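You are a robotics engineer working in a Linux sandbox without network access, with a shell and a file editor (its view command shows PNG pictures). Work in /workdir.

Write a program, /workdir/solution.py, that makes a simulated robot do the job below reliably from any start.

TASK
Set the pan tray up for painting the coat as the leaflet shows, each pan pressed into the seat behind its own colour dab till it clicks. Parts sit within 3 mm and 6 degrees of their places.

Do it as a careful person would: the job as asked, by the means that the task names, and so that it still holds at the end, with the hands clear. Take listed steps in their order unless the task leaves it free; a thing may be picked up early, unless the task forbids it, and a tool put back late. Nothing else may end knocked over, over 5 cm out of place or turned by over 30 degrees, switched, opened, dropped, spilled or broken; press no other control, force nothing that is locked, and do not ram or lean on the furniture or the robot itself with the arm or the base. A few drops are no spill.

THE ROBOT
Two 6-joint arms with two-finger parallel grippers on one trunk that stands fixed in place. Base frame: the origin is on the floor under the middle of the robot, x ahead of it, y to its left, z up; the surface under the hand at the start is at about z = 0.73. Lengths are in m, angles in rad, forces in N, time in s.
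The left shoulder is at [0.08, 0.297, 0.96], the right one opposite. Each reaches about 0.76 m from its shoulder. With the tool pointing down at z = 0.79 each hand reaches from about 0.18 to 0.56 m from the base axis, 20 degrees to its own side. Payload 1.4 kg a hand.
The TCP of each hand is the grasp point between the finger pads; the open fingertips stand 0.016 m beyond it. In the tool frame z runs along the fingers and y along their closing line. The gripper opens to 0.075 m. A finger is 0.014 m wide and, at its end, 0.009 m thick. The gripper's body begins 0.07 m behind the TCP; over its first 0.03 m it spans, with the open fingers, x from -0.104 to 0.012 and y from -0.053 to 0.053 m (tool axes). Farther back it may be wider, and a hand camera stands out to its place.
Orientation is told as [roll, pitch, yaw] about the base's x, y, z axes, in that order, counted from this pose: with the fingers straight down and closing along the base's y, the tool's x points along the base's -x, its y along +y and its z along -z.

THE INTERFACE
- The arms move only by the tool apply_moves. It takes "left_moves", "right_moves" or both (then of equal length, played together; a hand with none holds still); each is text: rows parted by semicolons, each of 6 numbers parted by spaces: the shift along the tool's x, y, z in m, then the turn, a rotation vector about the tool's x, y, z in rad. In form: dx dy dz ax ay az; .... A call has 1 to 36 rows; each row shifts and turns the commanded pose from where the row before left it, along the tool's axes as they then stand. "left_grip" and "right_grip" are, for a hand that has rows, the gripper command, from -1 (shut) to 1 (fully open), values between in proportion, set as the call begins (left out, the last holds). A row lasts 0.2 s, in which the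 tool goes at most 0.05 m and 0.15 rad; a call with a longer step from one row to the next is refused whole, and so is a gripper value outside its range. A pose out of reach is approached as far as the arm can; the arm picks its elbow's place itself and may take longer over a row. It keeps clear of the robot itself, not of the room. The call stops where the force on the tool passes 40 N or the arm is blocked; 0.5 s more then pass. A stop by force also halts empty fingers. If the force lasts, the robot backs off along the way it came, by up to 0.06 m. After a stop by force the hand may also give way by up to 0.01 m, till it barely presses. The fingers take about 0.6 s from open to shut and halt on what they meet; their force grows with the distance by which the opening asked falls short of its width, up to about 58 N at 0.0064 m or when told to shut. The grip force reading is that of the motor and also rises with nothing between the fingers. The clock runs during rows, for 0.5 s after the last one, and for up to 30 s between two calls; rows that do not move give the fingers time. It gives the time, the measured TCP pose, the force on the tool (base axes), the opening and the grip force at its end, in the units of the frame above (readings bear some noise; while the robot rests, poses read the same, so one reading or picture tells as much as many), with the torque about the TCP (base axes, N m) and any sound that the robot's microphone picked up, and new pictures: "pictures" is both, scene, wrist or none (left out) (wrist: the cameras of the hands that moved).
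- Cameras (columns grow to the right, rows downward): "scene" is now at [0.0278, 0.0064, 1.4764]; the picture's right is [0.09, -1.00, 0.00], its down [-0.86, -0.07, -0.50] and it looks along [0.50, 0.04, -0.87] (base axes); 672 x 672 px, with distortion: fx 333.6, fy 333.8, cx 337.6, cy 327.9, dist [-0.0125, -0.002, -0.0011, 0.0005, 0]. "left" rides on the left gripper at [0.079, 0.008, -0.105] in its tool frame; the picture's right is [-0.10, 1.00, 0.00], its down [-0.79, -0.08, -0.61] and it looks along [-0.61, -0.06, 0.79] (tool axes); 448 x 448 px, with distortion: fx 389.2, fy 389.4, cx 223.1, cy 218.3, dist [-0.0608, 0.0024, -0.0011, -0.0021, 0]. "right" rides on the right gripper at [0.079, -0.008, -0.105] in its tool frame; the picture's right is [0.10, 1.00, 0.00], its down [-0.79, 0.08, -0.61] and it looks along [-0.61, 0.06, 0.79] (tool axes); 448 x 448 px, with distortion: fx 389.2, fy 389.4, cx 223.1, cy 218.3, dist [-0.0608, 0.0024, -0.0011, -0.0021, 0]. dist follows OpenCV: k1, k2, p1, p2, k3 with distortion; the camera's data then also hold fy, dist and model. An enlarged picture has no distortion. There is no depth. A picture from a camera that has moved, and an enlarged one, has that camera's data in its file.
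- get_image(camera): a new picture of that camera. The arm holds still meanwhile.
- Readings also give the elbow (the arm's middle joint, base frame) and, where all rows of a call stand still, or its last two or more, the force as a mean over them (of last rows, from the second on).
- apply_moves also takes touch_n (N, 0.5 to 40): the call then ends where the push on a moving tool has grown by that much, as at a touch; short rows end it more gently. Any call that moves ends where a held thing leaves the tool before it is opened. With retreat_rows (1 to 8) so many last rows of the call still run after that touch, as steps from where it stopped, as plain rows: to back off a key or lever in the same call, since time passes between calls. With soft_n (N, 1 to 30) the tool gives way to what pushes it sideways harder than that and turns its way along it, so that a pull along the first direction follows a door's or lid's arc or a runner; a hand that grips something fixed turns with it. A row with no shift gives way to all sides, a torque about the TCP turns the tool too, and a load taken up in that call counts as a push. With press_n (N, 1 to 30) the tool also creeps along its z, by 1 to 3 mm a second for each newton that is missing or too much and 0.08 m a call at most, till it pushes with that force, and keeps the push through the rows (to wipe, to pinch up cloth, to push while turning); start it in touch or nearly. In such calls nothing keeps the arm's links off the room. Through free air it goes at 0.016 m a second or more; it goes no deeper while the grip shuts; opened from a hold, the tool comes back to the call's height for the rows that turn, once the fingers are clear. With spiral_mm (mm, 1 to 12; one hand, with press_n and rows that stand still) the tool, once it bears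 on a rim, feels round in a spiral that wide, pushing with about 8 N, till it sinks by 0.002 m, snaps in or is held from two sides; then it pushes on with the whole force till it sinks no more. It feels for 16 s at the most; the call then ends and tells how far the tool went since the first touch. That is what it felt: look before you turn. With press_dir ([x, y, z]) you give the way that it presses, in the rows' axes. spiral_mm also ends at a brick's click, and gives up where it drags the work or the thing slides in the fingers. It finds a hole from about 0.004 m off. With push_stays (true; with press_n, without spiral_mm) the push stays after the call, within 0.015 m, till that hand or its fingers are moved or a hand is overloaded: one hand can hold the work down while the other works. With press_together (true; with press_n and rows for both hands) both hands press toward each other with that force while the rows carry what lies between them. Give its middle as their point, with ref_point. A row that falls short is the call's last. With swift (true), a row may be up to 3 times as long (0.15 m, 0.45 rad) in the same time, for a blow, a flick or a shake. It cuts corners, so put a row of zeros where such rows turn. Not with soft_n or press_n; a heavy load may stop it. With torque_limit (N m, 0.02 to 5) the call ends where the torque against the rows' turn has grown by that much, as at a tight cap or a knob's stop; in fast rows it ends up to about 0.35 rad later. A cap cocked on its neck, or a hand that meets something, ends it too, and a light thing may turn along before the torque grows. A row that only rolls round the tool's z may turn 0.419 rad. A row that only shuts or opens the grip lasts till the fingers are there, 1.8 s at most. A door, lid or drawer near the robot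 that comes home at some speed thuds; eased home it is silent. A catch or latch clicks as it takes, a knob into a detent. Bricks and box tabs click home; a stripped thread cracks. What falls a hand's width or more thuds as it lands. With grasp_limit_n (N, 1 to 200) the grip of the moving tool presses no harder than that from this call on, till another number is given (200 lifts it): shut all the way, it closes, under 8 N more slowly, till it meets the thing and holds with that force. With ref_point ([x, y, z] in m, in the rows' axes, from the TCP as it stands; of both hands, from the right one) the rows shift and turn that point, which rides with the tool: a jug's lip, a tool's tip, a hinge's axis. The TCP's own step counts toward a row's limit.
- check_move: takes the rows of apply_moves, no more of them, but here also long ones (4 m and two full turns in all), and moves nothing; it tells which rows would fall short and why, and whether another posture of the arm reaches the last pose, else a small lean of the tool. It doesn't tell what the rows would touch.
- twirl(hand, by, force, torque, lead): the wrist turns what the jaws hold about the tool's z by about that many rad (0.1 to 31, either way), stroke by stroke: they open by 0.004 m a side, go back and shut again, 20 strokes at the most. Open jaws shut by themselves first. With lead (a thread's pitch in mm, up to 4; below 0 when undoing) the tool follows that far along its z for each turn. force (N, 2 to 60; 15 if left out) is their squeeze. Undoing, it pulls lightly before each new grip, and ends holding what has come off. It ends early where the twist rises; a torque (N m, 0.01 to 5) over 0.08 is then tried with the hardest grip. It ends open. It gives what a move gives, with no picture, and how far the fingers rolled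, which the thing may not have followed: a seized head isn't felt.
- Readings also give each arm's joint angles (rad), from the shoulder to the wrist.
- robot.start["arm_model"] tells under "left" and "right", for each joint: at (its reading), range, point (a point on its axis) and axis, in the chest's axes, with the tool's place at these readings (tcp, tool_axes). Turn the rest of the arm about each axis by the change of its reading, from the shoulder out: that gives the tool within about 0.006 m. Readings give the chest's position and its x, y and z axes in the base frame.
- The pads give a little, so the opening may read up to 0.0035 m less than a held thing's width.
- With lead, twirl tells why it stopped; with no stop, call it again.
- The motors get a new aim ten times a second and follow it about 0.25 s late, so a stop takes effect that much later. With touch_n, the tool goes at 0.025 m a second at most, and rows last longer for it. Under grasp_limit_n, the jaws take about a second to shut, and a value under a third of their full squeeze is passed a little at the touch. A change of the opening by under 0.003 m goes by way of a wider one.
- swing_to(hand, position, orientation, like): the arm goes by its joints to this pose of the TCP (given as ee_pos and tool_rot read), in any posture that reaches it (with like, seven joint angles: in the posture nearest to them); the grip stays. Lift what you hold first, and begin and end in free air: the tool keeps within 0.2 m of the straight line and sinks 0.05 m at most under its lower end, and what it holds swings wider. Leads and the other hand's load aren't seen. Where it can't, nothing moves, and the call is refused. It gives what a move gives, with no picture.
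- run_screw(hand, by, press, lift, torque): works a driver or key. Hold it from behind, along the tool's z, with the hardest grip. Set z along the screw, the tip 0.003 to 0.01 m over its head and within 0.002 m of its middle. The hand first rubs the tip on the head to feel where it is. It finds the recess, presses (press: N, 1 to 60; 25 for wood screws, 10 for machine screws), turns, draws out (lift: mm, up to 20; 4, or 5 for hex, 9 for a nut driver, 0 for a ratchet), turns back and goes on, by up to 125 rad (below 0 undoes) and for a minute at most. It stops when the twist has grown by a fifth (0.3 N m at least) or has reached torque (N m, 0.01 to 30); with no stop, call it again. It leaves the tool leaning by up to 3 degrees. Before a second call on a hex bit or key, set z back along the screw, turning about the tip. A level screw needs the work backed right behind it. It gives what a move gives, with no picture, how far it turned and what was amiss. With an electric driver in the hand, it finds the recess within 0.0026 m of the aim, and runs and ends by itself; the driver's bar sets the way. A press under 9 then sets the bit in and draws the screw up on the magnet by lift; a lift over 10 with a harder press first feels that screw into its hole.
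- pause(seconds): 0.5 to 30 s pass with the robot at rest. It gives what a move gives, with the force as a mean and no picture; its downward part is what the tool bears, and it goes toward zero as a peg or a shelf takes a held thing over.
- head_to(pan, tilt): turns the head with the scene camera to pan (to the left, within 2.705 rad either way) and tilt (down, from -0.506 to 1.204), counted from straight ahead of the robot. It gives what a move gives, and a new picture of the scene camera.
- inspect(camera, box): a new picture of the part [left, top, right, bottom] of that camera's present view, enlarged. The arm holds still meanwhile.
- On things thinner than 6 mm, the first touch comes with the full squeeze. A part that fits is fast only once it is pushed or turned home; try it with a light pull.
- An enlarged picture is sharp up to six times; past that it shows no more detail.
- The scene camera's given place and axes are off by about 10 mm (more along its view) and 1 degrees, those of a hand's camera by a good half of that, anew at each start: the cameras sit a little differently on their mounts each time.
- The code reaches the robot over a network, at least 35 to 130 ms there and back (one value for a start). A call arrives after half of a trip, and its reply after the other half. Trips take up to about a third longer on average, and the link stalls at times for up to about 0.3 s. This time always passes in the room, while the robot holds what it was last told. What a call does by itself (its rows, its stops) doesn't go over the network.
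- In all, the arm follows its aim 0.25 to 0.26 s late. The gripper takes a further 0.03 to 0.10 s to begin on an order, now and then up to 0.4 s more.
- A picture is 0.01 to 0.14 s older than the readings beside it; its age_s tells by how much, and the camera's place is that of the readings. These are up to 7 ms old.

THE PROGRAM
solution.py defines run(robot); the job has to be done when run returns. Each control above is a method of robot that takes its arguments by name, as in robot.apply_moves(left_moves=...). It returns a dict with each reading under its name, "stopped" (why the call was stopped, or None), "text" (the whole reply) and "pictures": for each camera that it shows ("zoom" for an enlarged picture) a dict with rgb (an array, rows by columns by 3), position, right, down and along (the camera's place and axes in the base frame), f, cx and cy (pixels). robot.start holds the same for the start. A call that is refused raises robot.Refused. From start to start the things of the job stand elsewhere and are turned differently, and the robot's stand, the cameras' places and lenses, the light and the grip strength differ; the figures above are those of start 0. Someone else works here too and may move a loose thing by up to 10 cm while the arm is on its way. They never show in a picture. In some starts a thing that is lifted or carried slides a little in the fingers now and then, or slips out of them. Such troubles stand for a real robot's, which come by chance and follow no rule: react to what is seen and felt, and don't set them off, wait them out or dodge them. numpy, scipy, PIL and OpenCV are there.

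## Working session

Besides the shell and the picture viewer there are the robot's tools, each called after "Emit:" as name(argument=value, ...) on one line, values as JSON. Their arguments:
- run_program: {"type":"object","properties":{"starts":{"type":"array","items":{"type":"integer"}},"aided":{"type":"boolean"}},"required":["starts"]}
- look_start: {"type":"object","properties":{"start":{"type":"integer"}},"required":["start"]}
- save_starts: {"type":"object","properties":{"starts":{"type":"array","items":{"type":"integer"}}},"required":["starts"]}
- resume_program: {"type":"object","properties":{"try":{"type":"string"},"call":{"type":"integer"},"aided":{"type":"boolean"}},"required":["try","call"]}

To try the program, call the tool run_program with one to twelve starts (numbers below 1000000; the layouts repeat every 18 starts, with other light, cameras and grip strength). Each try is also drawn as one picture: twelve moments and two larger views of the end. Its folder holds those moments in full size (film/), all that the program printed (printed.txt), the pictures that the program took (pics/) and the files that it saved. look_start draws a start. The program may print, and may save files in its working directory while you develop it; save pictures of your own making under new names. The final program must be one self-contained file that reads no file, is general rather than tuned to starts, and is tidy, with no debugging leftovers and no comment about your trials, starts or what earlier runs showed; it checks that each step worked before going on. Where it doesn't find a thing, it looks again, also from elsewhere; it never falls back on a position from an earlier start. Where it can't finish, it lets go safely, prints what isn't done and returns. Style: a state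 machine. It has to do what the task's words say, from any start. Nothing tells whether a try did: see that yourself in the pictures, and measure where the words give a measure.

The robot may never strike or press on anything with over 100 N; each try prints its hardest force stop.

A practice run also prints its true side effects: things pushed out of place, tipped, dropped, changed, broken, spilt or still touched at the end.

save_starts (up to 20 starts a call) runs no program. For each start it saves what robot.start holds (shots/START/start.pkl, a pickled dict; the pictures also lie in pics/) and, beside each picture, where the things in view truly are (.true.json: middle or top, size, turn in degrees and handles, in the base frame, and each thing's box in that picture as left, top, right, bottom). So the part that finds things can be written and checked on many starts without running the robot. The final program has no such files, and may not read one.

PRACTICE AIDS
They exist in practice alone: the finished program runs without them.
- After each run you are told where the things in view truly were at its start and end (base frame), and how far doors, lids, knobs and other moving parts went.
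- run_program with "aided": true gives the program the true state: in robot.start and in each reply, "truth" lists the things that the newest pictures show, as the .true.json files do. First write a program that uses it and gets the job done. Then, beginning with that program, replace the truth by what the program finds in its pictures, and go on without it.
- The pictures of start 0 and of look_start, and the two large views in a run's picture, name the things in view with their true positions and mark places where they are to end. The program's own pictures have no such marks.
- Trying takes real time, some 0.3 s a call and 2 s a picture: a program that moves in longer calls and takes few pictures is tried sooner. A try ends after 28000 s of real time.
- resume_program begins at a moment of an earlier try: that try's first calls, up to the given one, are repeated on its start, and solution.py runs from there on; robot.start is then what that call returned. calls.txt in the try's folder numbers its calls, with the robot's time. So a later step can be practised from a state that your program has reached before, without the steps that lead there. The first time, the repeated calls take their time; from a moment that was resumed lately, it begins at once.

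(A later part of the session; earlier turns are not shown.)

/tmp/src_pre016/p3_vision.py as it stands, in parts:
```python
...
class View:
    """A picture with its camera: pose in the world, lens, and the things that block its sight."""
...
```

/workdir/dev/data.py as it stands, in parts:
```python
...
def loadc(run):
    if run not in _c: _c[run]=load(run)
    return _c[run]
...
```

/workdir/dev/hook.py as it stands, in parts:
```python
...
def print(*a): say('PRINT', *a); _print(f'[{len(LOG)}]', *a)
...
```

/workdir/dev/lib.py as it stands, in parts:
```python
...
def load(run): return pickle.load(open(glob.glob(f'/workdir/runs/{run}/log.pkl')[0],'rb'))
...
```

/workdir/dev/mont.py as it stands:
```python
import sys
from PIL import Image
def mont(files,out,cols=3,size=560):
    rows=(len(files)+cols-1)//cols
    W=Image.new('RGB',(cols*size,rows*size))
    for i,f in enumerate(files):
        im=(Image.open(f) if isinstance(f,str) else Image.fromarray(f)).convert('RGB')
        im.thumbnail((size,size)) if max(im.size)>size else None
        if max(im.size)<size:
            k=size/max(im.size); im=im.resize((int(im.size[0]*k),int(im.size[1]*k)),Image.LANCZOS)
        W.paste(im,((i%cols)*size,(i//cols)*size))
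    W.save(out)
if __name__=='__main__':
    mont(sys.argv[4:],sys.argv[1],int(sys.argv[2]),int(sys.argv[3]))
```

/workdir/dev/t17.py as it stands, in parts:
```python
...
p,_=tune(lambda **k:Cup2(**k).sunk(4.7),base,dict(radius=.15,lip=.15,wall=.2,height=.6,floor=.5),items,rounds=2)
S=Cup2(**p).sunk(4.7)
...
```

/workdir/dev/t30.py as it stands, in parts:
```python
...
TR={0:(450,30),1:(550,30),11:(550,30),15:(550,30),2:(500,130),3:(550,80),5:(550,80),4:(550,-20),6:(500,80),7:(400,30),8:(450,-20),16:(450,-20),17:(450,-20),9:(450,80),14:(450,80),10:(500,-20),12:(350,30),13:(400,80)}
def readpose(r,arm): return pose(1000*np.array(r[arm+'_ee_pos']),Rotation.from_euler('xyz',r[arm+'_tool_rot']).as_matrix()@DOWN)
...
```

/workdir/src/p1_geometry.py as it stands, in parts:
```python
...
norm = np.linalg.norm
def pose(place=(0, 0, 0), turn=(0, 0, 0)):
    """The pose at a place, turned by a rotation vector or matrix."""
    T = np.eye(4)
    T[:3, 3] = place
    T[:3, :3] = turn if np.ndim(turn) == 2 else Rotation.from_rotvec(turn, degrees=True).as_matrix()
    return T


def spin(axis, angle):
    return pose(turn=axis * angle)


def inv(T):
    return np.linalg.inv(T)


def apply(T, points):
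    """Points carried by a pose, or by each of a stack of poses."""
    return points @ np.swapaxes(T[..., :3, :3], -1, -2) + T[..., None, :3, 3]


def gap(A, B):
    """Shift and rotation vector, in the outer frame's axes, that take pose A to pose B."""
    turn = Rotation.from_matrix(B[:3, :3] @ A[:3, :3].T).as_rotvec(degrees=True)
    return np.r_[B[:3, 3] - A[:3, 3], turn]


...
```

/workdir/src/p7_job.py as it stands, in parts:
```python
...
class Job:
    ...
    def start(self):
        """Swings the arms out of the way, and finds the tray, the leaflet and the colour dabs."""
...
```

```bash
cd /workdir; for s in 1 3 4 5 7 9 10 12; do echo == $s; grep -n -m6 -E "bearing|mount" runs/019_start$s/trace.txt | cut -c1-160; done; cat dev/data.py; cat dev/lib.py
```

```text
== 1
3:[7 t42.7]   bearing 0.83 d [-16.2   7.9 -12.   -5.5   1.7   4.4] 
4:[7 t42.7]   mount [-6.38  1.88  9.12]
6:[10 t57.7]   bearing 0.95 d [-3.1 14.8 -0.7 -1.2 -2.7  1.7] 
7:[10 t57.7]   mount [-6.98 -1.8   1.61]
20:[54 t128.0]   bearing 0.95 d [-0.7 -2.6  0.8 -0.8 -0.8 -0.5] off [-0.9 -5.9 23.6 -1.2 -0.9 -0.9]
22:[56 t130.6]   bearing 0.93 d [-0.   0.4 -0.1  0.  -0.  -0. ] off [ 0.6  0.2 10.3 -0.5  0.2  0.1]
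== 3
3:[7 t43.6]   bearing 0.59 d [0. 0. 0. 0. 0. 0.] 
4:[7 t43.6]   bearing 0.93 d [-13.1 -23.9 -13.7  -4.4   0.8   1.8] 
5:[7 t43.6]   mount [ 3.37  3.73 -5.69]
7:[10 t59.0]   bearing 0.88 d [ -8.8 -13.4  -1.2   0.1  -2.2   2.1] 
8:[10 t59.0]   mount [ 1.33 -3.48  1.78]
20:[33 t112.5]   bearing 0.87 d [-1.6 -0.8  0.7 -0.6  0.  -0.2] off [-2.5 -1.9 15.3 -0.6  1.5 -0.8]
== 4
3:[7 t42.0]   bearing 0.92 d [ 6.1  5.3 -1.3  0.5 -2.   0.1] 
4:[7 t42.0]   mount [ 3.84 -0.49  4.17]
6:[10 t55.7]   bearing 0.91 d [ 6.6  0.8 -1.7 -0.3 -1.2 -2.4] 
7:[10 t55.7]   mount [1.98 1.25 1.26]
13:[22 t75.0]   bearing 0.91 d [-1.   2.3 -0.6  0.7 -0.3  0.3] off [ 0.5  2.8 23.   0.2 -1.4 -0.2]
15:[25 t78.6]   bearing 0.83 d [ 0.7  0.4 -0.4 -0.1 -0.1 -0.1] off [-0.   0.9  6.5  0.3  0.9  0.1]
== 5
3:[7 t43.3]   bearing 0.38 d [0. 0. 0. 0. 0. 0.] 
4:[7 t43.3]   bearing 0.92 d [28.5 -5.8 17.3  5.2 -5.6 -0.6] 
5:[7 t43.3]   mount [ 4.97  1.94 -5.38]
7:[10 t60.0]   bearing 0.91 d [ 14.5 -24.9  -1.1  -1.7  -1.6  -0.6] 
8:[10 t60.0]   mount [ 1.56  6.9  -2.89]
14:[25 t82.5]   bearing 0.92 d [-1.4  0.8 -0.7 -0.2 -0.4 -0.5] off [-0.1  0.  23.6 -0.5 -0.7 -0.9]
== 7
3:[7 t43.1]   bearing 0.94 d [-9.2 -8.1 -2.5 -0.4  1.9 -0.7] 
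4:[7 t43.1]   mount [ 0.92 -7.36  5.44]
6:[10 t56.5]   bearing 0.96 d [-8.   5.3 -1.6  2.4 -0.2  0.3] 
7:[10 t56.5]   mount [ 1.87 -2.24 -1.92]
13:[21 t74.2]   bearing 0.93 d [-1.2  0.5  0.7  0.2  0.2  0.1] off [ 1.8  0.7 24.3 -0.2 -1.  -0.2]
15:[23 t75.8]   bearing 0.92 d [-0.2  0.3  0.   0.   0.1 -0.1] off [-0.2  1.  10.6  0.1  0.   0.2]
== 9
3:[7 t43.9]   bearing 0.95 d [-1.4 14.9 -5.  -0.7  0.7  1.8] 
4:[7 t43.9]   mount [-4.17 -1.36  0.13]
6:[10 t57.4]   bearing 0.96 d [-3.2 23.2 -1.4  0.8 -2.9 -2.3] 
7:[10 t57.4]   mount [ 1.67 -2.2   1.07]
13:[23 t86.3]   bearing 0.91 d [ 0.9 -0.  -0.8 -0.3  0.6 -0.2] off [ 1.7  2.2 22.2 -1.1  0.5  0.4]
15:[26 t88.9]   bearing 0.89 d [ 0.3  0.2 -0.1 -0.2  0.  -0.1] off [ 0.2 -0.4  7.4 -0.5  0.2 -0.4]
== 10
3:[7 t42.5]   bearing 0.93 d [-7.3  0.8 -1.9  0.5 -0.5 -2.2] 
4:[7 t42.5]   mount [ 5.05 -4.37 -9.1 ]
6:[10 t56.8]   bearing 0.95 d [-7.2  9.6 -2.4 -1.9  2.7 -3. ] 
7:[10 t56.8]   mount [-5.19 -4.36 11.01]
13:[24 t78.2]   bearing 0.95 d [-0.2  4.3 -1.   0.8  0.  -1.3] off [ 1.   2.6 18.2  0.9  0.  -1.8]
15:[27 t81.5]   bearing 0.93 d [-0.5  1.  -0.4  0.   0.1  0.1] off [-1.   2.   9.   0.3 -0.4  0.1]
== 12
3:[7 t43.0]   bearing 0.94 d [-12.2   5.5  -8.5   1.8  -2.9  -4.2] 
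4:[7 t43.0]   mount [-5.91  1.65  7.86]
6:[10 t57.6]   bearing 0.89 d [-10.6  -1.2  -3.3   0.8  -1.1   2.4] 
7:[10 t57.6]   mount [-4.72 -0.51 11.42]
13:[21 t74.1]   bearing 0.83 d [ 0.4  1.2  0.7 -0.1 -0.1  0.1] off [ 1.8  1.2 21.5 -0.5 -1.4 -0.1]
15:[24 t77.9]   bearing 0.82 d [ 0.3  0.5  0.2  0.3  0.1 -0. ] off [-0.1  0.8  9.2  0.3  0.5 -0.1]
from lib import *
_c={}
def loadc(run):
    if run not in _c: _c[run]=load(run)
    return _c[run]
def worldof(D,s):
    w=World(D['tray'],D['leaflet'],D['tones'][:10])
    for p,T,h in zip(w.parts,s['Ts'],s['homes']): p.T=T;p.home=h
    return w
def cases(pattern,name):
    "yields (run, snap before, snap after, view factory, world)"
    for d in sorted(glob.glob('/workdir/runs/'+pattern)):
        run=d.split('/')[-1]
        try: D=loadc(run)
        except Exception: continue
        S=D['snap']
        for i,s in enumerate(S):
            if s['name']=='in '+name:
                a=next(t for t in S[i:] if t['name']==name)
                yield run,s,a,D
def viewof(run,s,a,D,but=None,tool=None,held=True):
    w=worldof(D,s);tool=s['tool'] if tool is None else tool
    v=runview(run,a['pic'],tool@a['mount'],D)
    th=[(tool,hand_shape(s['width']))]+[(p.T,p.shape) for i,p in enumerate(w.parts) if p.T is not None and i!=but]
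    if s['grip'] is not None and but!=s['part']: th.append((tool@s['grip'],w.parts[s['part']].shape))
    v.hide(th);take_light(v,w.mat)
    return v,w
import glob,pickle,json,sys,time
for _f in sorted(glob.glob('/workdir/src/p[0-9]*.py')): exec(compile(open(_f).read(),_f,'exec'))
sys.path.insert(0,'/workdir/dev')
from mont import mont
np.set_printoptions(suppress=True,linewidth=200,precision=2)
def load(run): return pickle.load(open(glob.glob(f'/workdir/runs/{run}/log.pkl')[0],'rb'))
def draw(view,items,k=2,gamma=0.7,crop=None):
    im=cv2.resize(np.uint8(255*(view.rgb/255.)**gamma),None,fx=k,fy=k,interpolation=cv2.INTER_CUBIC)
    cols=[(255,0,0),(0,200,0),(0,120,255),(255,0,255),(255,160,0)]
    for j,(shape,T) in enumerate(items):
        for u,w in view.outline(shape,T)[1]:
            cv2.circle(im,(int(((u+.5)*k-.5)*16),int(((w+.5)*k-.5)*16)),18,cols[j%5],-1,cv2.LINE_AA,4)
    if crop is not None:
        u,w=(np.array(crop[:2])*k).astype(int);r=int(crop[2]*k)
        im=cv2.copyMakeBorder(im,r,r,r,r,0)[max(w,0):max(w,0)+2*r,max(u,0):max(u,0)+2*r]
    return im
def ortho(view,T,ext,res=0.1,grid=5,gamma=0.6):
    "picture rectified onto the plane z=0 of pose T"
    A,B=np.meshgrid(np.arange(ext[0],ext[1],res),np.arange(ext[2],ext[3],res))
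    im=view.sample(view.project(apply(T,np.stack([A,B,0*A],-1).reshape(-1,3))).reshape(*A.shape,2),view.rgb)
    im=np.uint8(255*(im/255.)**gamma).copy();o=im.copy()
    for x in np.arange(np.ceil(ext[0]/grid)*grid,ext[1],grid): cv2.line(o,(int(round((x-ext[0])/res)),0),(int(round((x-ext[0])/res)),9999),(255,0,0) if x==0 else (0,200,255),1)
    for x in np.arange(np.ceil(ext[2]/grid)*grid,ext[3],grid): cv2.line(o,(0,int(round((x-ext[2])/res))),(9999,int(round((x-ext[2])/res))),(255,0,0) if x==0 else (0,200,255),1)
    return cv2.addWeighted(im,.55,o,.45,0)
def stack(ims,out):
    w=max(i.shape[1] for i in ims)
    cv2.imwrite(out,np.vstack([cv2.copyMakeBorder(i,0,4,0,w-i.shape[1],0) for i in ims])[...,::-1])
def runview(run,call,camera=None,D=None):
    D=D or load(run);r=D['log'][call-1][2];name=list(r['pictures'])[0];p=dict(r['pictures'][name])
    k=sum(len(l[2]['pictures']) for l in D['log'][:call-1])
    f=sorted((f for f in glob.glob(f'/workdir/runs/{run}/pics/*.png') if '/000_' not in f),key=lambda f:int(f.split('/')[-1].split('_')[0]))[k];p['rgb']=cv2.imread(f)[...,::-1].copy()
    return View(p,camera)
```

```bash
cd /workdir/dev; cat > t31.py <<'E'
from data import *
from t30 import readpose
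for s in (1,3,4,5,7,9,10,12):
    D=loadc(f'019_start{s}')
    L=D['log']
    for i in (5,6,7):
        n,k,r=L[i]
        T=readpose(r,'right')
        print(s,i+1,n,r['time_s'],T[:3,3].round(1),np.degrees(r['right_tool_rot']).round(1),r['right_joint angles'],[ (p.get('age_s')) for p in r['pictures'].values()], [l for l in r['text'].split('\n') if 'short' in l or 'reach' in l])
E
OMP_NUM_THREADS=1 python3 t31.py | cut -c1-250; python3 mont.py /tmp/m.jpg 3 500 ../runs/019_start{5,3,1,4,12,7}/ov_0007_tray.jpg
```

```text
1 6 apply_moves 42.7 [441.1  26.6 827.3] [ 1.7 -2.4  0.2] [0.656, 1.3, 0.0, 0.354, 1.435, 1.573, 0.653] [] ['right hand out of reach, approached as far as the arm can: row 27 (row 27: joint 4 at its end (1 is at the shoulder); short by 0.013 m and 0.Traceback (most recent call last):
  File "/workdir/dev/t31.py", line 8, in <module>
    T=readpose(r,'right')
  File "/workdir/dev/t30.py", line 3, in readpose
    def readpose(r,arm): return pose(1000*np.array(r[arm+'_ee_pos']),Rotation.from_euler('xyz',r[arm+'_tool_rot']).as_matrix()@DOWN)
                                                   ~^^^^^^^^^^^^^^^
KeyError: 'right_ee_pos'
```

View /tmp/m.jpg

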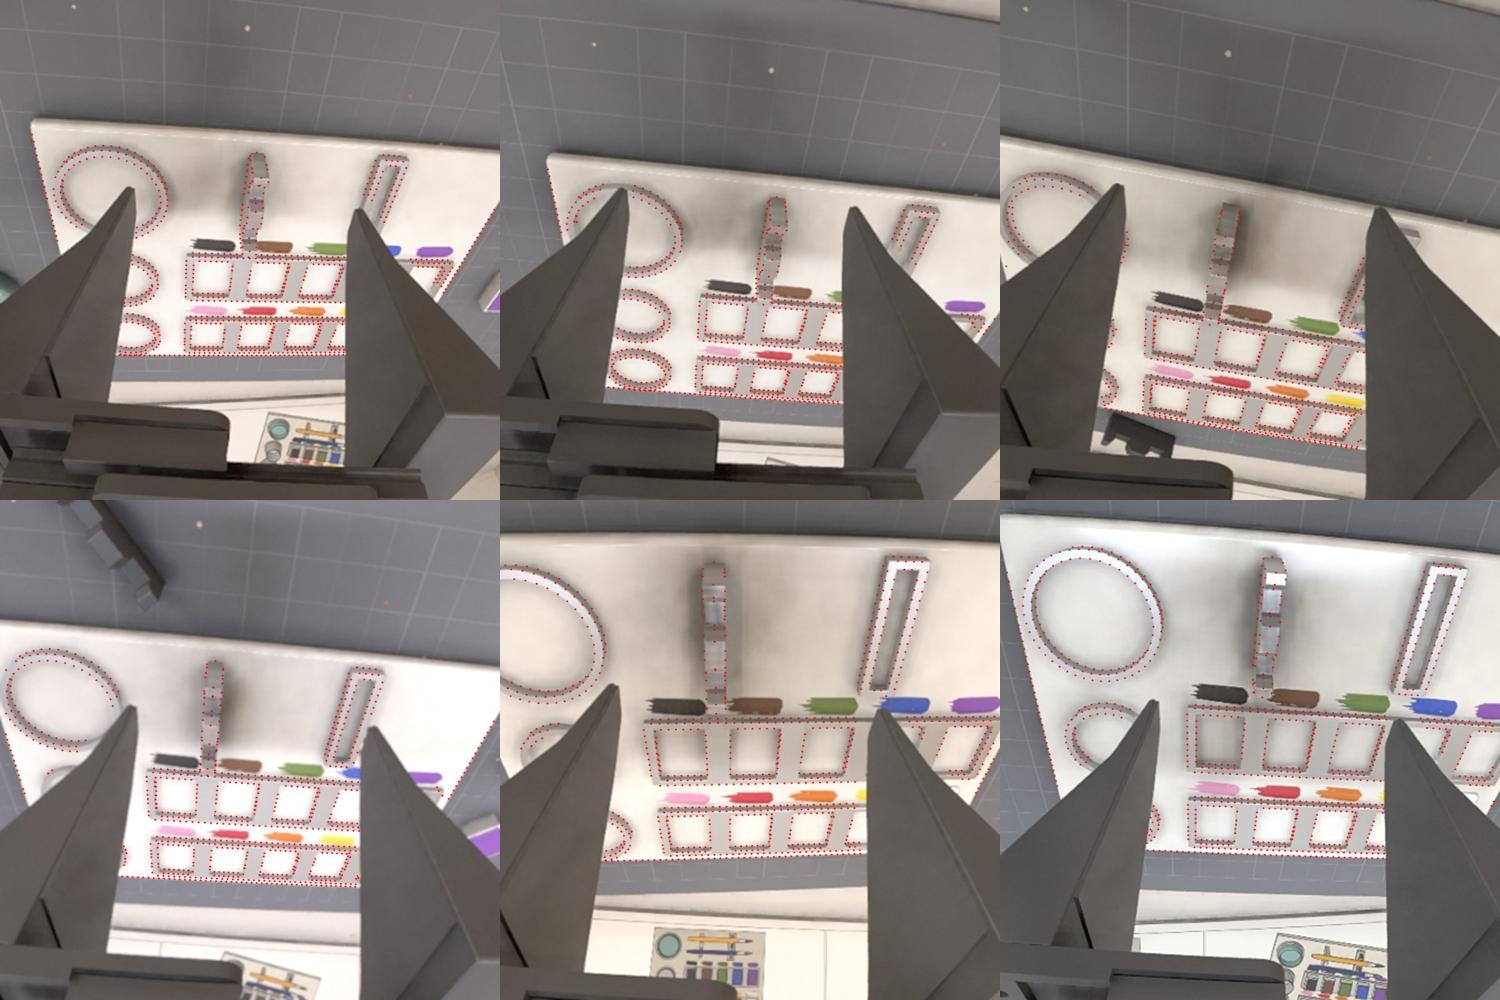

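```bash
cd /workdir/dev; cat > t31.py <<'E'
from data import *
from t30 import readpose
for s in (1,3,4,5,7,9,10,12):
    D=loadc(f'019_start{s}')
    L=D['log']
    out=[]
    for i,(n,k,r) in enumerate(L):
        if n=='get_image' and k['camera']=='right':
            p=dict(r['pictures']['right']);p['rgb']=np.zeros((448,448,3),np.uint8)
            j=next(j for j in range(i,-1,-1) if 'right_moves' in L[j][1])
            T=readpose(L[j][2],'right')
            out.append((i+1,inv(T)@View(p).told,p['age_s'],L[j][2]['right_joint angles']))
    ref=out[-1][1]
    for c,M,age,q in out[:4]: print(s,c,gap(ref,M).round(1),age,q)
E
OMP_NUM_THREADS=1 python3 t31.py | cut -c1-250; OMP_NUM_THREADS=1 python3 t30.py
```

```text
1 7 [-0.   0.   0.4  0.1  0.1  0.1] 0.125 [0.656, 1.3, 0.0, 0.354, 1.435, 1.573, 0.653]
1 221 [ 0.2  0.1  0.1 -0.1  0.1  0. ] 0.125 [0.763, 0.805, 0.0, 1.463, 0.206, 1.089, -0.574]
1 226 [-0.3 -0.3  0.  -0.   0.2 -0. ] 0.132 [0.761, 0.812, 0.0, 1.461, 0.209, 1.096, -0.585]
1 229 [-0.2  0.4 -0.  -0.1  0.3 -0. ] 0.127 [0.759, 0.864, 0.0, 1.525, 0.154, 1.037, -0.621]
3 7 [ 0.2 -0.2  1.1 -0.1  0.2  0. ] 0.041 [0.696, 1.29, 0.0, 0.34, 1.419, 1.557, 0.693]
3 375 [ 0.2 -0.3  0.7 -0.2  0.1  0.1] 0.046 [0.347, 0.986, 0.0, 1.108, 0.37, 1.728, 0.33]
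3 380 [ 0.6 -0.2  1.1 -0.2  0.1  0.1] 0.037 [0.347, 0.977, 0.0, 1.127, 0.363, 1.723, 0.333]
3 383 [ 0.6 -0.   0.9 -0.2  0.2  0.1] 0.045 [0.342, 0.983, 0.0, 1.241, 0.223, 1.763, 0.304]
4 7 [-0.3 -0.1 -0.1 -0.   0.1  0. ] 0.032 [0.559, 1.047, 0.0, 0.815, 1.264, 1.557, 0.552]
4 164 [ 0.2 -0.6 -0.3 -0.1  0.1 -0. ] 0.027 [0.792, 0.892, 0.0, 1.353, 0.387, 1.091, -0.632]
4 168 [ 1.  -0.3  0.2  0.  -0.   0. ] 0.05 [0.78, 0.953, 0.0, 1.353, 0.318, 1.072, -0.642]
4 174 [ 0.5 -0.7 -0.3 -0.   0.   0. ] 0.035 [0.785, 0.967, 0.0, 1.349, 0.321, 1.082, -0.642]
5 7 [-0.4  1.1 -1.4 -0.3 -0.3 -0.1] 0.037 [0.672, 1.339, 0.0, 0.29, 1.532, 1.557, 0.667]
5 431 [ 0.8 -0.3 -0.6  0.   0.  -0.1] 0.017 [0.099, 1.426, 0.0, 0.513, 0.372, 1.679, -0.012]
5 436 [-1.8  0.7 -0.2  0.  -0.4  0. ] 0.017 [0.096, 1.403, 0.0, 0.56, 0.33, 1.672, -0.005]
5 441 [ 1.9 -0.1 -0.3 -0.   0.3 -0. ] 0.018 [0.11, 1.377, 0.0, 0.625, 0.283, 1.726, 0.012]
7 7 [-0.2  0.3  0.1 -0.   0.   0. ] 0.041 [0.764, 0.775, 0.0, 1.307, 1.033, 1.555, 0.768]
7 266 [-0.2  0.1  0.1 -0.  -0.1  0.1] 0.045 [0.304, 0.787, 0.0, 1.41, 0.908, 1.562, -1.271]
7 269 [-0.4  0.   0.1 -0.  -0.   0.1] 0.028 [0.3, 0.826, 0.0, 1.415, 0.867, 1.593, -1.276]
7 275 [-0.5 -0.1 -0.1 -0.  -0.   0. ] 0.042 [0.297, 0.86, 0.0, 1.422, 0.84, 1.607, -1.283]
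9 7 [-0.5 -0.4  0.4 -0.1 -0.2  0. ] 0.043 [0.789, 1.293, 0.0, 0.318, 1.485, 1.553, 0.785]
9 338 [-0.9  0.4  0.2 -0.1 -0.2  0.1] 0.046 [-0.079, 1.023, 0.0, 0.993, 0.993, 1.381, 1.124]
9 341 [-0.2  0.4  0.3 -0.1 -0.2  0.1] 0.027 [-0.072, 1.028, 0.0, 1.058, 0.909, 1.452, 1.145]
9 346 [-0.7  0.4 -0.2 -0.1 -0.2  0. ] 0.053 [-0.07, 1.056, 0.0, 1.077, 0.869, 1.459, 1.138]
10 7 [ 0.1 -0.4  0.1  0.1  0.1  0. ] 0.028 [0.552, 1.04, 0.0, 0.833, 1.251, 1.557, 0.55]
10 140 [ 0.1  0.3 -0.1 -0.  -0.   0.1] 0.026 [0.853, 0.721, 0.0, 1.588, 0.443, 1.222, -0.689]
10 143 [ 0.2  0.6 -0.1  0.  -0.1  0.1] 0.044 [0.84, 0.771, 0.0, 1.614, 0.347, 1.216, -0.693]
10 147 [ 0.1  0.3 -0.4  0.   0.   0.2] 0.026 [0.838, 0.789, 0.0, 1.627, 0.33, 1.213, -0.691]
12 7 [0. 0. 0. 0. 0. 0.] 0.05 [0.85, 0.632, 0.0, 1.587, 0.92, 1.559, 0.841]
('015_start0', 'right') 51 41 tcp [-1.8 -9.  -5.5  0.7  3.  -2.1] [1.  2.1 1.7 0.4 0.3 0.1] wrist [  8.2 -10.3  -3.9] [1.3 1.1 0.8] B -0.6
('015_start0', 'left') 162 134 tcp [-1.8 -1.5 -1.1 -1.1 -0.8  1.4] [0.8 0.9 0.8 0.3 0.3 0.2] wrist [-3.5  1.7 -0.7] [1.1 1.1 0.6] B -0.6
('015_start16', 'right') 65 54 tcp [ 1.5  0.3 -2.6 -0.4 -0.8  2.9] [1.6 2.3 1.  0.4 0.5 0.2] wrist [-1.1  1.6 -2.5] [0.6 1.6 1. ] B 0.2
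('015_start16', 'left') 76 56 tcp [-5.8  1.8 -4.3 -4.3  1.1  2.5] [1.3 1.1 1.8 0.3 0.6 0.6] wrist [-1.8 14.5 -3. ] [1.4 1.5 0.8] B 0.2
('015_start6', 'right') 1 1 tcp [ -2.8  -3.1 -14.9  -0.4   1.4  -0.4] [0. 0. 0. 0. 0. 0.] wrist [  1.1  -2.2 -15.8] [0. 0. 0.] B -0.9
('015_start6', 'left') 116 92 tcp [-4.  -2.9  0.6 -1.3 -2.6  1.5] [2.  1.7 1.3 0.5 0.5 0.2] wrist [-11.    1.2   1.3] [2.4 1.2 0.7] B -0.9
('015_start8', 'right') 39 29 tcp [-1.   2.1 -1.5  0.7 -1.6  0.3] [0.8 1.8 1.2 0.4 0.2 0.2] wrist [-5.9  0.3 -0.8] [0.9 1.2 0.9] B 0.4
('015_start8', 'left') 85 63 tcp [ 0.1 -5.4  0.5 -1.4 -1.9 -1.3] [2.4 1.8 2.8 0.4 0.7 0.1] wrist [-6.1 -1.3  1.2] [1.3 1.1 2.9] B 0.4
('019_start1', 'right') 39 28 tcp [-1.3  2.5 -2.6 -4.5 -0.6  2.5] [3.4 3.1 3.1 0.4 0.9 1. ] wrist [-3.5 14.4 -3.4] [2.8 2.5 2.3] B -0.3
('019_start1', 'left') 88 64 tcp [-3.2 -2.8  2.6 -1.4 -2.5  1.2] [1.1 1.7 1.9 0.5 0.2 0.2] wrist [-10.3   0.7   1.6] [0.7 1.2 0.8] B -0.3
('019_start10', 'right') 51 41 tcp [-1.2 -2.  -1.5  0.8 -0.2 -1.5] [0.8 1.7 0.9 0.3 0.3 0.3] wrist [-1.2 -3.9 -1.3] [0.9 1.4 0.9] B 0.5
('019_start10', 'left') 80 58 tcp [-0.4  7.1 -4.8 -1.2  2.7 -3.1] [1.2 1.7 2.1 0.7 0.4 0.4] wrist [ 7.9 10.8 -4.8] [1.1 0.9 0.9] B 0.5
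('019_start12', 'right') 1 1 tcp [-0.6  8.5 -8.5  1.8 -2.9 -4. ] [0. 0. 0. 0. 0. 0.] wrist [-9.5  0.5 -6.6] [0. 0. 0.] B 0.2
('019_start12', 'left') 54 36 tcp [ 0.4  2.9 -2.8  0.9 -0.9  2.6] [1.1 1.3 1.  0.2 0.2 0.1] wrist [-1.3  1.7 -2.6] [0.9 0.8 1.4] B 0.2
('019_start3', 'left') 83 61 tcp [-1.5 -1.1  1.4  0.  -1.8  0.9] [1.2 1.3 1.5 0.5 0.3 0.1] wrist [-6.6 -1.6  0.9] [0.7 1.1 0.9] B -1.2
('019_start3', 'right') 38 27 tcp [ 2.3 -4.1 -4.3 -3.  -0.1 -0.3] [0.9 2.5 2.2 0.1 0.6 0.7] wrist [ 1.8  4.8 -4. ] [0.9 2.3 1.1] B -1.2
('019_start4', 'right') 49 37 tcp [-2.1  2.1  1.5  0.3 -2.   0.2] [1.4 1.  1.4 0.3 0.3 0.1] wrist [-7.6  1.2  0.8] [0.8 0.9 0.7] B 0.1
('019_start4', 'left') 71 48 tcp [-0.7 -1.4  0.   0.6 -1.  -2. ] [1.8 1.8 1.3 0.5 0.4 0.2] wrist [-3.8 -1.9 -0.6] [0.8 1.3 1.8] B 0.1
('019_start5', 'left') 99 75 tcp [-1.8 -1.2  1.7 -1.3 -1.7 -0.3] [0.7 1.7 2.  0.2 0.4 0.3] wrist [-6.7  2.9  1.1] [1.1 1.7 1.2] B 0.7
('019_start5', 'right') 18 12 tcp [-2.3  2.3  0.4  2.  -1.9  0.5] [1.6 1.5 1.6 0.3 0.9 0.2] wrist [-7.9 -3.9 -0.2] [3.3 2.  0.6] B 0.7
('019_start7', 'right') 57 49 tcp [ 1.7 -7.8 -2.6 -0.   2.  -0.6] [1.8 2.7 1.9 0.5 0.2 0.1] wrist [ 7.5 -7.8 -3.2] [2.1 1.5 1.7] B 0.0
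('019_start7', 'left') 61 41 tcp [ 2.5  5.2 -0.9  2.6  0.4  0.4] [1.  1.2 1.  0.2 0.3 0.1] wrist [ 3.7 -2.2 -2.1] [1.  0.8 0.9] B 0.0
('019_start9', 'right') 31 25 tcp [ 3.6 -7.2 -4.8 -1.5  1.   2. ] [1.4 3.1 1.7 0.5 0.2 0.1] wrist [ 6.2 -3.5 -4.6] [1.  2.1 1.7] B 0.1
('019_start9', 'left') 74 52 tcp [ 1.4 -3.4 -0.6  0.6 -2.9 -2.3] [1.1 1.1 0.8 0.3 0.2 0.1] wrist [-8.  -5.6 -0.3] [1.  0.7 0.8] B 0.1
```

```bash
cd /workdir/dev; ls ../shots | head -30 | tr '\n' ' '; python3 - <<'E'
import pickle,numpy as np
np.set_printoptions(suppress=True,precision=4,linewidth=200)
s=pickle.load(open('/workdir/shots/5/start.pkl','rb'))
for a in ('left','right'):
    print(a,s['arm_model'][a])
E
```

```text
0 1 10 11 12 13 14 15 16 17 2 3 4 5 6 7 8 9 left {'at': [-0.91769, 0.38537, 0.0, 1.45508, 1.29032, 1.59034, -0.91543], 'range': [[-2.58309, 3.01942], [-1.53589, 2.05949], [0.0, 0.0], [0.03491, 3.05433], [-1.53589, 1.53589], [0.03491, 3.10669], [-2.05949, 2.05949]], 'point': [[0.06, 0.3, -0.0409], [0.0722, 0.3159, 0.0], [0.0722, 0.3159, 0.0], [0.1325, 0.3947, 0.2446], [0.2857, 0.5949, 0.2372], [0.3101, 0.627, 0.1636], [0.2858, 0.5963, 0.1279]], 'axis': [[0.0, 0.0, -1.0], [-0.7942, 0.6076, 0.0], [0.0, 0.0, 0.0], [-0.7942, 0.6076, 0.0], [-0.7942, 0.6076, 0.0], [0.6076, 0.7942, 0.0108], [0.009, -0.0204, 0.9998]], 'slides': [False, False, False, False, False, False, False], 'tcp': [0.2406, 0.5989, -0.0027], 'tool_axes': [[-1.0, -0.0025, 0.0089], [-0.0023, 0.9998, 0.0205], [-0.009, 0.0204, -0.9998]]}
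right {'at': [0.79639, 0.35133, 0.0, 1.50447, 1.28631, 1.57656, 0.79255], 'range': [[-2.58309, 3.01942], [-1.53589, 2.05949], [0.0, 0.0], [0.03491, 3.05433], [-1.53589, 1.53589], [0.03491, 3.10669], [-2.05949, 2.05949]], 'point': [[0.06, -0.3, -0.0409], [0.074, -0.2857, 0.0], [0.074, -0.2857, 0.0], [0.1375, -0.2207, 0.2479], [0.3137, -0.0406, 0.2365], [0.3413, -0.0124, 0.1625], [0.3138, -0.0408, 0.1272]], 'axis': [[0.0, 0.0, 1.0], [-0.7148, 0.6993, 0.0], [0.0, 0.0, 0.0], [-0.7148, 0.6993, 0.0], [-0.7148, 0.6993, 0.0], [-0.6993, -0.7148, 0.0007], [0.0036, -0.0045, -1.0]], 'slides': [False, False, False, False, False, False, False], 'tcp': [0.2703, -0.0416, -0.0039], 'tool_axes': [[-1.0, -0.0039, -0.0036], [-0.0039, 1.0, -0.0045], [0.0036, -0.0045, -1.0]]}
```

```bash
cd /workdir/dev; cat > t32.py <<'E'
from data import *
import t30
from t30 import readpose,TR
# gather incl. calibration fixes
def gather(pats):
    out={}
    for pat in pats:
      for d in sorted(glob.glob('/workdir/runs/'+pat)):
        run=d.split('/')[-1];D=load(run);s=int(run.split('start')[-1]);B=pose((*TR[s%18],738))@inv(D['tray']);S=D['snap'];L=D['log']
        sup={}
        for l in open(d+'/trace.txt'):
            w=l.split()
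            if len(w)>3 and w[2] in('bearing','spot'): sup[(int(w[0][1:]),w[2])]=(float(w[4]) if w[3]=='stands' else float(w[3]))
        seen=set()
        for i,x in enumerate(S):
            if x['name'] in('take_bearing','spot') and x['pic'] not in seen:
                kind='bearing' if x['name']=='take_bearing' else 'spot'
                su=sup.get((x['call'],kind),0)
                if su<(0.8 if kind=='bearing' else 0.72): continue
                b=next(t for t in S[i::-1] if t['name']=='in '+x['name'])
                if np.allclose(b['tool'],x['tool']): continue
                seen.add(x['pic']);arm=x['arm']
                k=next(k for k in range(x['call']-1,-1,-1) if arm+'_moves' in L[k][1]);r=L[k][2]
                out.setdefault((run,arm),[]).append(dict(kind=kind,call=x['call'],read=readpose(r,arm),q=np.array(r[arm+'_joint angles']),true=B@x['tool'],world=x['tool'],before=b['tool'],held=x['grip'] is not None,part=x['part'],sup=su,B=B,F=r[arm+'_contact_force']))
    return out
M=pickle.load(open('/workdir/shots/5/start.pkl','rb'))['arm_model']
def jac(arm,q):
    m=M[arm];T=pose((0,0,960));cols=[];pts=[]
    for k in (0,1,3,4,5,6):
        a=T[:3,:3]@np.array(m['axis'][k]);p=apply(T,1000*np.array([m['point'][k]]))[0];cols.append((a,p))
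        P=pose(1000*np.array(m['point'][k]));T=T@P@spin(np.array(m['axis'][k]),np.degrees(q[k]-m['at'][k]))@inv(P)
    tool=T@pose(1000*np.array(m['tcp']),np.array(m['tool_axes']).T)
    return np.array([np.r_[np.radians(np.cross(a,tool[:3,3]-p)),a] for a,p in cols]).T,tool,cols
if __name__=='__main__':
    G=gather(['015_start*','019_start*']);pickle.dump(G,open('/tmp/G.pkl','wb'))
    for key in [('019_start5','right'),('019_start1','right'),('019_start3','right'),('019_start9','right'),('019_start9','left')]:
        print(key)
        last=None
        for x in G[key]:
            if last is not None and norm(x['q']-last)<0.2: continue
            last=x['q']
            J,tool,_=jac(key[1],x['q']);e=gap(x['read'],x['true'])
            print(x['call'],x['kind'][0],'H' if x['held'] else ' ',x['q'][[0,1,3,4,5,6]],e.round(1),'dq',np.linalg.solve(J,e).round(1))
E
OMP_NUM_THREADS=1 python3 t32.py
```

```text
('019_start5', 'right')
7 b   [0.67 1.34 0.29 1.53 1.56 0.67] [13.2 16.5 17.3  5.2 -5.5  0.1] dq [  0.3 -29.3  54.5 -32.8  -0.7   0.2]
446 s   [ 0.06  1.43  0.5   0.37  1.49 -0.16] [ 5.2 -6.  23.6  2.4 -5.3  0.3] dq [ -1.2 -12.3  23.  -16.3  -2.5   0.6]
470 s   [ 0.58  0.43  2.14  0.39  1.27 -1.82] [-4.2  0.8  5.1  4.  -5.4  0.2] dq [  0.3  -5.    8.4 -10.2  -0.3   0.2]
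558 b H [0.63 0.9  1.34 0.59 1.86 0.56] [-2.4  0.7  0.5  1.9 -1.8  0.5] dq [ 0.1 -2.7  5.4 -5.4 -0.6 -0.3]
579 s   [0.2  1.16 0.7  1.13 1.69 0.17] [ 1.6  6.   3.3  2.5 -4.2  0.3] dq [  0.1  -8.4  15.6 -11.8  -1.7   0.1]
589 s   [0.23 0.82 1.34 0.62 1.76 0.26] [-1.9  4.6  9.7  2.4 -4.1  0.3] dq [ 0.1 -5.1  7.6 -7.  -1.3  0.3]
591 s   [0.21 1.13 0.68 1.19 1.7  0.2 ] [-10.6   8.    4.3   2.5  -4.2   0.3] dq [  0.6 -14.5  27.  -17.1  -1.5   0.5]
717 s   [ 0.27  0.85  1.31  0.98  1.29 -1.26] [ 1.2  3.4  0.5  1.9 -2.6  0.1] dq [-0.  -2.6  4.6 -5.  -1.1 -0.1]
729 b H [ 0.82  1.1   0.89  0.73  1.55 -0.81] [-2.2  1.9  0.8  2.1 -1.3  0.6] dq [ 0.1 -3.5  7.2 -6.1 -0.7 -0.3]
757 b   [0.33 0.59 1.39 1.25 1.61 0.31] [-5.3 -0.7 -4.9  2.9 -4.6  0.4] dq [-0.3 -6.3  9.9 -8.9 -1.2 -0.8]
('019_start1', 'right')
7 b   [0.66 1.3  0.35 1.44 1.57 0.65] [-14.9 -11.4 -12.   -5.5   1.7   4.1] dq [ 1.3  1.6 -0.4  3.5  3.2 -3. ]
226 s   [ 0.76  0.81  1.46  0.21  1.1  -0.58] [ 2.9  5.2 -7.1 -4.2 -1.   4. ] dq [ 0.8  3.8 -7.7  8.6  1.  -5.4]
236 b H [0.54 1.15 0.85 0.49 1.89 0.52] [-4.7  3.8 -4.  -4.8  0.1  1.2] dq [ 1.6  2.3 -4.2  3.7  3.5 -2.3]
415 s   [-0.02  1.26  0.78  0.18  1.6   0.15] [-3.3  6.5 -9.7 -4.3  0.8  2. ] dq [ 1.3  0.2  1.3 -0.9  2.  -3.9]
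445 s   [0.95 0.96 1.1  0.71 1.95 0.94] [-2.1 -2.8 -0.6 -4.6 -1.8  2.3] dq [ 1.2  1.4 -2.6  2.9  3.5 -2.8]
455 b H [0.38 1.21 0.7  0.71 1.57 0.17] [-2.7  4.9 -5.8 -4.7 -0.2  1.7] dq [ 1.7  2.8 -4.9  3.6  3.9 -2.1]
478 s   [-0.02  0.78  1.39  0.71  1.71  0.73] [-1.9  3.4 -4.1 -3.6  2.4  2.2] dq [ 1.7  2.  -2.9  3.1  3.4 -1.4]
490 b H [ 0.4   1.05  0.93  0.75  1.49 -0.05] [-1.1  1.8 -4.6 -4.8 -0.4  2. ] dq [ 1.6  2.3 -3.9  3.2  4.1 -2.1]
515 s   [ 0.73  0.51  1.87  0.53  1.6  -0.38] [ 6.5 -1.3  2.  -4.5 -0.3  2.8] dq [ 0.8  2.5 -4.4  4.6  3.  -2.8]
525 b H [ 0.57  0.94  1.17  0.97  1.52 -1.48] [ 1.3  4.8  0.4 -4.4 -1.   3.9] dq [ 1.8  2.2 -3.7  3.1  4.1 -2.3]
549 s   [ 0.33  1.22  0.76  0.33  1.31 -0.21] [-0.3  4.4 -8.5 -4.4  1.1  2.3] dq [ 1.   4.8 -9.8  8.4  1.6 -3.9]
611 s   [ 0.22  0.55  1.83  0.7   1.36 -1.28] [ 3.1  3.1 -0.4 -4.2  0.   3.3] dq [ 2.2  1.5 -2.3  2.   4.  -1.4]
621 b H [ 0.75  1.    1.08  0.65  1.64 -0.81] [ 0.5  1.4 -0.1 -4.3 -1.7  2. ] dq [ 1.3  1.9 -3.2  2.9  3.6 -2.5]
645 b   [ 0.19  0.72  1.51  0.84  1.35 -1.31] [ 2.3  5.7 -1.6 -4.1  0.4  3.6] dq [ 2.3  1.9 -2.9  2.5  3.9 -1.6]
654 b H [ 0.75  1.1   0.83  0.93  1.5  -0.79] [ 0.5  1.2 -0.  -4.  -1.7  2.7] dq [ 1.3  2.7 -5.1  4.1  3.5 -2.5]
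821 b   [0.52 1.16 0.82 0.51 1.84 0.48] [-3.7  2.  -4.5 -4.9 -0.   1. ] dq [ 1.4  2.3 -4.2  3.6  3.6 -2.3]
('019_start3', 'right')
7 b   [0.7  1.29 0.34 1.42 1.56 0.69] [ -5.3 -12.4 -13.7  -4.4   0.9   0.6] dq [ 0.2  1.3  0.4  1.8  2.7 -0.6]
380 s   [0.35 0.98 1.13 0.36 1.72 0.33] [-1.2 -3.4 -6.  -2.8  1.1  0.7] dq [ 0.3  1.5 -2.3  2.5  1.5 -1.7]
391 b H [ 0.45  1.07  1.02  0.32  1.51 -0.02] [ 1.5 -3.1 -7.3 -2.8  0.8 -1. ] dq [ 0.4  2.3 -3.8  3.5  2.6 -0.4]
415 s   [ 0.07  1.21  0.68  0.55  1.46 -0.03] [-4.8 -1.3 -8.9 -1.9  1.9 -0.5] dq [ 0.5  1.4 -1.9  2.6  2.  -0.5]
418 s   [ 0.07  1.15  0.89  0.35  1.49 -0.05] [-5.1 -0.5 -7.1 -1.7  0.3 -0.5] dq [ 0.5 -0.8  3.  -1.7  1.9 -0.4]
430 b H [ 0.5   0.83  1.46  0.12  1.52 -0.01] [ 1.7 -3.8 -6.4 -3.   0.7 -1. ] dq [ 0.4  1.6 -2.6  3.1  2.7 -0.5]
454 s   [ 0.58  0.43  2.    0.49  1.63 -0.22] [ 3.1 -6.  -1.4 -3.1  0.7 -0.4] dq [-0.   1.8 -2.3  2.7  2.2 -0.1]
467 b H [ 0.67  1.06  0.96  1.07  1.55 -1.69] [ 3.  -4.7 -1.7 -2.9 -0.4  0.5] dq [ 0.2  1.9 -3.   2.6  2.4 -0.5]
489 s   [ 0.06  1.08  0.89  1.12  1.52 -1.53] [-2.6  1.3  0.4 -2.9  1.3  0.4] dq [ 1.1  1.3 -2.2  2.4  2.8  0.5]
561 s   [ 0.29  0.53  1.85  0.63  1.22 -1.22] [ 1.5 -0.6 -2.3 -2.9  0.7  0.3] dq [ 1.   1.5 -2.1  2.   2.7  0.4]
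572 b H [ 0.79  1.03  1.02  0.55  1.52 -0.84] [ 2.9 -5.9 -6.3 -3.2 -0.5 -0.5] dq [ 0.2  1.9 -2.7  2.7  2.6 -0.7]
578 b H [ 0.81  1.14  0.87  0.64  1.55 -0.81] [ 3.2 -6.  -5.7 -3.1 -0.7 -0.5] dq [ 0.1  2.1 -3.2  2.8  2.6 -0.7]
597 b   [ 0.32  0.77  1.43  0.85  1.4  -1.2 ] [ 1.4  1.6 -1.4 -2.9  0.7  0.7] dq [ 1.1  1.9 -3.   2.6  2.5  0.2]
609 b H [ 0.87  1.12  0.8   0.8   1.67 -0.76] [ 3.6 -6.6 -3.3 -3.  -0.6 -0.2] dq [ 0.   2.2 -3.6  3.2  2.3 -0.8]
('019_start9', 'right')
7 b   [0.79 1.29 0.32 1.49 1.55 0.79] [  2.1 -10.   -5.   -0.7   0.7   1.9] dq [-0.8 -3.3  7.8 -3.5 -0.1 -2.8]
338 s   [-0.08  1.02  0.99  0.99  1.38  1.12] [-1.8 -1.  -1.3 -0.7  0.7  1.9] dq [ 0.1  1.2 -2.2  2.1  0.5 -1.9]
348 b H [0.56 1.04 0.96 0.78 1.59 0.08] [ 1.8 -8.1 -4.8 -1.2  1.1  2. ] dq [-0.8  1.4 -1.9  2.  -0.6 -2.8]
379 b H [ 0.61  0.66  1.69  0.26  1.51 -0.12] [ 2.8 -8.4 -5.3 -1.7  0.7  1.9] dq [-0.9  1.1 -1.2  1.8 -0.6 -2.9]
402 s   [0.26 0.97 1.07 1.07 1.55 1.45] [-2.7 -1.8 -1.6 -1.   0.6  1.9] dq [ 0.1  0.7 -1.1  1.3  0.7 -1.8]
414 b H [ 0.82  0.81  1.41  0.89  1.57 -1.24] [ 3.8 -6.5 -4.2 -1.5  1.3  2. ] dq [-0.9  1.4 -1.5  2.  -0.1 -2.8]
438 s   [-0.02  0.72  1.57  0.79  1.55  1.37] [-2.4 -0.5  0.2  1.4  0.8  1.9] dq [-0.6  0.6 -0.9  1.2 -1.6 -2.5]
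503 b   [ 0.51  0.28  2.21  0.53  1.43 -1.  ] [ 3.5 -1.6 -1.9 -0.7  1.1  1.8] dq [-0.6  1.7 -1.8  1.7 -0.2 -2.3]
513 b H [ 0.94  1.06  0.9   0.9   1.61 -0.61] [ 5.4 -8.9 -7.  -1.9  0.9  2. ] dq [-1.   1.5 -1.5  1.9 -0.4 -3. ]
536 b   [ 0.43  0.45  1.97  0.61  1.43 -1.1 ] [ 2.4  0.4 -2.2 -0.5  1.3  2.1] dq [-0.2  1.7 -2.1  2.1 -0.4 -2.2]
546 b H [ 0.99  0.95  1.1   0.8   1.62 -0.56] [ 5.7 -9.3 -6.  -2.   0.9  2. ] dq [-1.1  1.2 -1.1  2.  -0.5 -3. ]
('019_start9', 'left')
10 b   [0.44 0.66 1.53 0.94 1.56 0.43] [ 0.2 -1.7 -1.4  0.8 -2.9 -2.2] dq [ 1.2 -1.7  2.7 -3.3  1.9 -1.1]
12 s   [-0.31  0.8   1.43  0.95  1.58  1.3 ] [-3.8 -1.5  0.8  1.2 -2.7 -2.2] dq [ 0.3 -3.4  5.6 -5.2  0.4 -1.9]
23 b H [ 0.31  1.03  1.02  1.12  1.54 -1.23] [ 2.5 -2.8  0.3  0.5 -2.3 -2.4] dq [ 0.7 -2.1  3.9 -3.8  1.2 -1.7]
38 s   [ 0.27  0.28  2.27  0.63  1.56 -1.26] [ 2.2 -5.1  1.5  1.6 -2.7 -2.5] dq [ 2.4 -1.4  1.8 -2.5  2.2 -0. ]
48 b H [ 0.38  1.08  0.91  1.16  1.54 -1.15] [ 2.7 -3.4  0.   0.4 -2.6 -2.4] dq [ 0.8 -2.5  4.8 -4.5  1.4 -1.6]
63 s   [-0.12  0.48  1.95  0.74  1.72  1.48] [-2.7 -1.2  1.4  0.6 -2.3 -2.2] dq [ 0.4 -2.5  3.4 -3.5  0.4 -1.9]
74 b H [ 0.39  1.07  0.92  1.11  1.4  -1.12] [ 2.1 -2.8 -0.   0.6 -3.  -2.2] dq [ 0.9 -2.7  5.3 -4.8  1.7 -1.5]
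90 s   [-0.27  0.5   1.91  0.73  1.73  1.32] [-2.9 -0.4  1.4  0.6 -2.  -2.2] dq [ 0.  -2.3  3.3 -3.4  0.  -2.2]
101 b H [ 0.45  1.17  0.73  1.2   1.38 -1.06] [ 1.6 -3.5 -1.2  0.6 -3.  -2.3] dq [ 0.9 -3.4  6.9 -5.7  1.8 -1.5]
174 s   [0.06 0.4  2.1  0.35 1.66 0.31] [-0.3 -1.2  3.   1.3 -1.9 -2.3] dq [ 0.9 -1.7  2.  -2.3  1.  -1.8]
186 b H [0.51 1.03 1.01 0.83 1.72 0.54] [-1.5 -4.   0.8  1.2 -3.  -2.1] dq [ 1.3 -2.5  5.  -4.7  2.3 -1.5]
201 s   [0.06 0.9  1.25 1.03 1.55 0.1 ] [-1.2 -1.5 -1.   1.2 -4.1 -2.2] dq [ 0.9 -4.5  7.7 -7.2  1.4 -1.2]
211 b H [0.22 0.94 1.21 1.06 1.53 0.26] [ 0.1 -0.6 -1.9  1.3 -3.  -2.2] dq [ 1.  -2.6  4.6 -4.6  2.1 -1. ]
224 s   [-0.26  0.29  2.27  0.62  1.56  1.34] [-2.8  0.4  0.1  0.9 -2.1 -2.2] dq [ 0.1 -2.   2.5 -2.7  0.4 -2.1]
235 b H [ 0.43  0.84  1.38  0.96  1.55 -1.08] [ 1.8 -3.4  0.6  0.5 -2.7 -2.2] dq [ 1.  -1.8  3.1 -3.5  1.7 -1.1]
251 s   [-0.45  0.34  2.18  0.65  1.57  1.15] [-3.7  1.4 -0.   1.2 -2.  -2.2] dq [-0.3 -2.1  2.7 -2.9  0.3 -2.5]
266 b H [ 0.48  0.87  1.31  0.96  1.5  -1.03] [ 1.9 -3.7  0.1  0.5 -2.9 -2.2] dq [ 1.1 -1.7  3.1 -3.6  1.8 -1.1]
283 s   [-0.09  1.05  0.95  1.18  1.56 -1.62] [ 0.9 -4.6  2.2  1.7 -2.6 -2.4] dq [ 1.1 -4.3  8.  -6.4  1.5 -1.3]
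293 b H [ 0.57  0.98  1.1   1.09  1.54 -0.96] [ 1.5 -4.6 -1.   0.3 -2.8 -2.3] dq [ 1.1 -1.8  3.6 -3.9  1.8 -1.1]
310 s   [-0.2   0.83  1.34  1.    1.56  1.27] [-2.9 -1.1  0.2  1.  -2.4 -2.2] dq [ 0.3 -2.8  4.8 -4.5  0.6 -1.9]
322 b H [ 0.64  1.09  0.89  1.19  1.55 -0.89] [ 1.3 -5.1 -1.6  0.3 -2.8 -2.3] dq [ 1.2 -2.   4.2 -4.2  2.  -1.1]
468 s   [ 1.    0.71  1.57  0.87  1.52 -1.04] [ 0.2 -7.9 -1.2  0.2 -2.9 -2.3] dq [ 1.7  0.1  0.3 -1.8  2.6 -0.6]
478 b H [0.41 0.71 1.6  0.86 1.53 0.44] [-0.7 -2.9 -1.8  0.7 -3.  -2.5] dq [ 1.4 -1.7  2.8 -3.5  1.9 -1. ]
571 b   [ 0.32  1.    1.04  1.13  1.55 -1.21] [ 1.9 -2.9  0.7  0.8 -2.6 -2.3] dq [ 0.9 -2.4  4.5 -4.3  1.6 -1.4]
591 b   [ 0.38  1.08  0.87  1.21  1.55 -1.15] [ 2.1 -3.6 -0.1  0.6 -2.4 -2.4] dq [ 0.9 -2.3  4.5 -4.1  1.5 -1.5]
628 b   [0.45 0.97 1.1  0.8  1.69 0.47] [-0.6 -1.8  0.1  1.1 -3.2 -2. ] dq [ 1.  -2.7  5.3 -5.2  2.  -1.6]
643 b   [0.51 1.06 0.92 0.9  1.7  0.53] [-1.  -2.4 -0.2  1.1 -3.3 -2. ] dq [ 1.1 -3.3  6.7 -5.9  2.2 -1.6]
664 b   [ 0.36  0.76  1.5   0.92  1.55 -1.16] [ 1.8 -4.9  0.8  0.7 -2.9 -2.4] dq [ 1.3 -1.9  3.1 -3.8  1.7 -1.1]
701 b   [ 0.51  0.87  1.28  1.02  1.53 -1.03] [ 1.6 -4.  -0.1  0.4 -2.9 -2.2] dq [ 1.1 -1.8  3.3 -3.7  1.8 -1.1]
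722 b   [ 0.57  0.97  1.09  1.11  1.54 -0.96] [ 1.7 -4.4 -0.5  0.4 -2.9 -2.3] dq [ 1.1 -1.8  3.5 -3.9  1.9 -1.1]
742 b   [ 0.64  1.08  0.88  1.2   1.54 -0.9 ] [ 1.7 -4.9 -1.6  0.3 -2.9 -2.3] dq [ 1.1 -2.2  4.5 -4.5  2.  -1.1]
```

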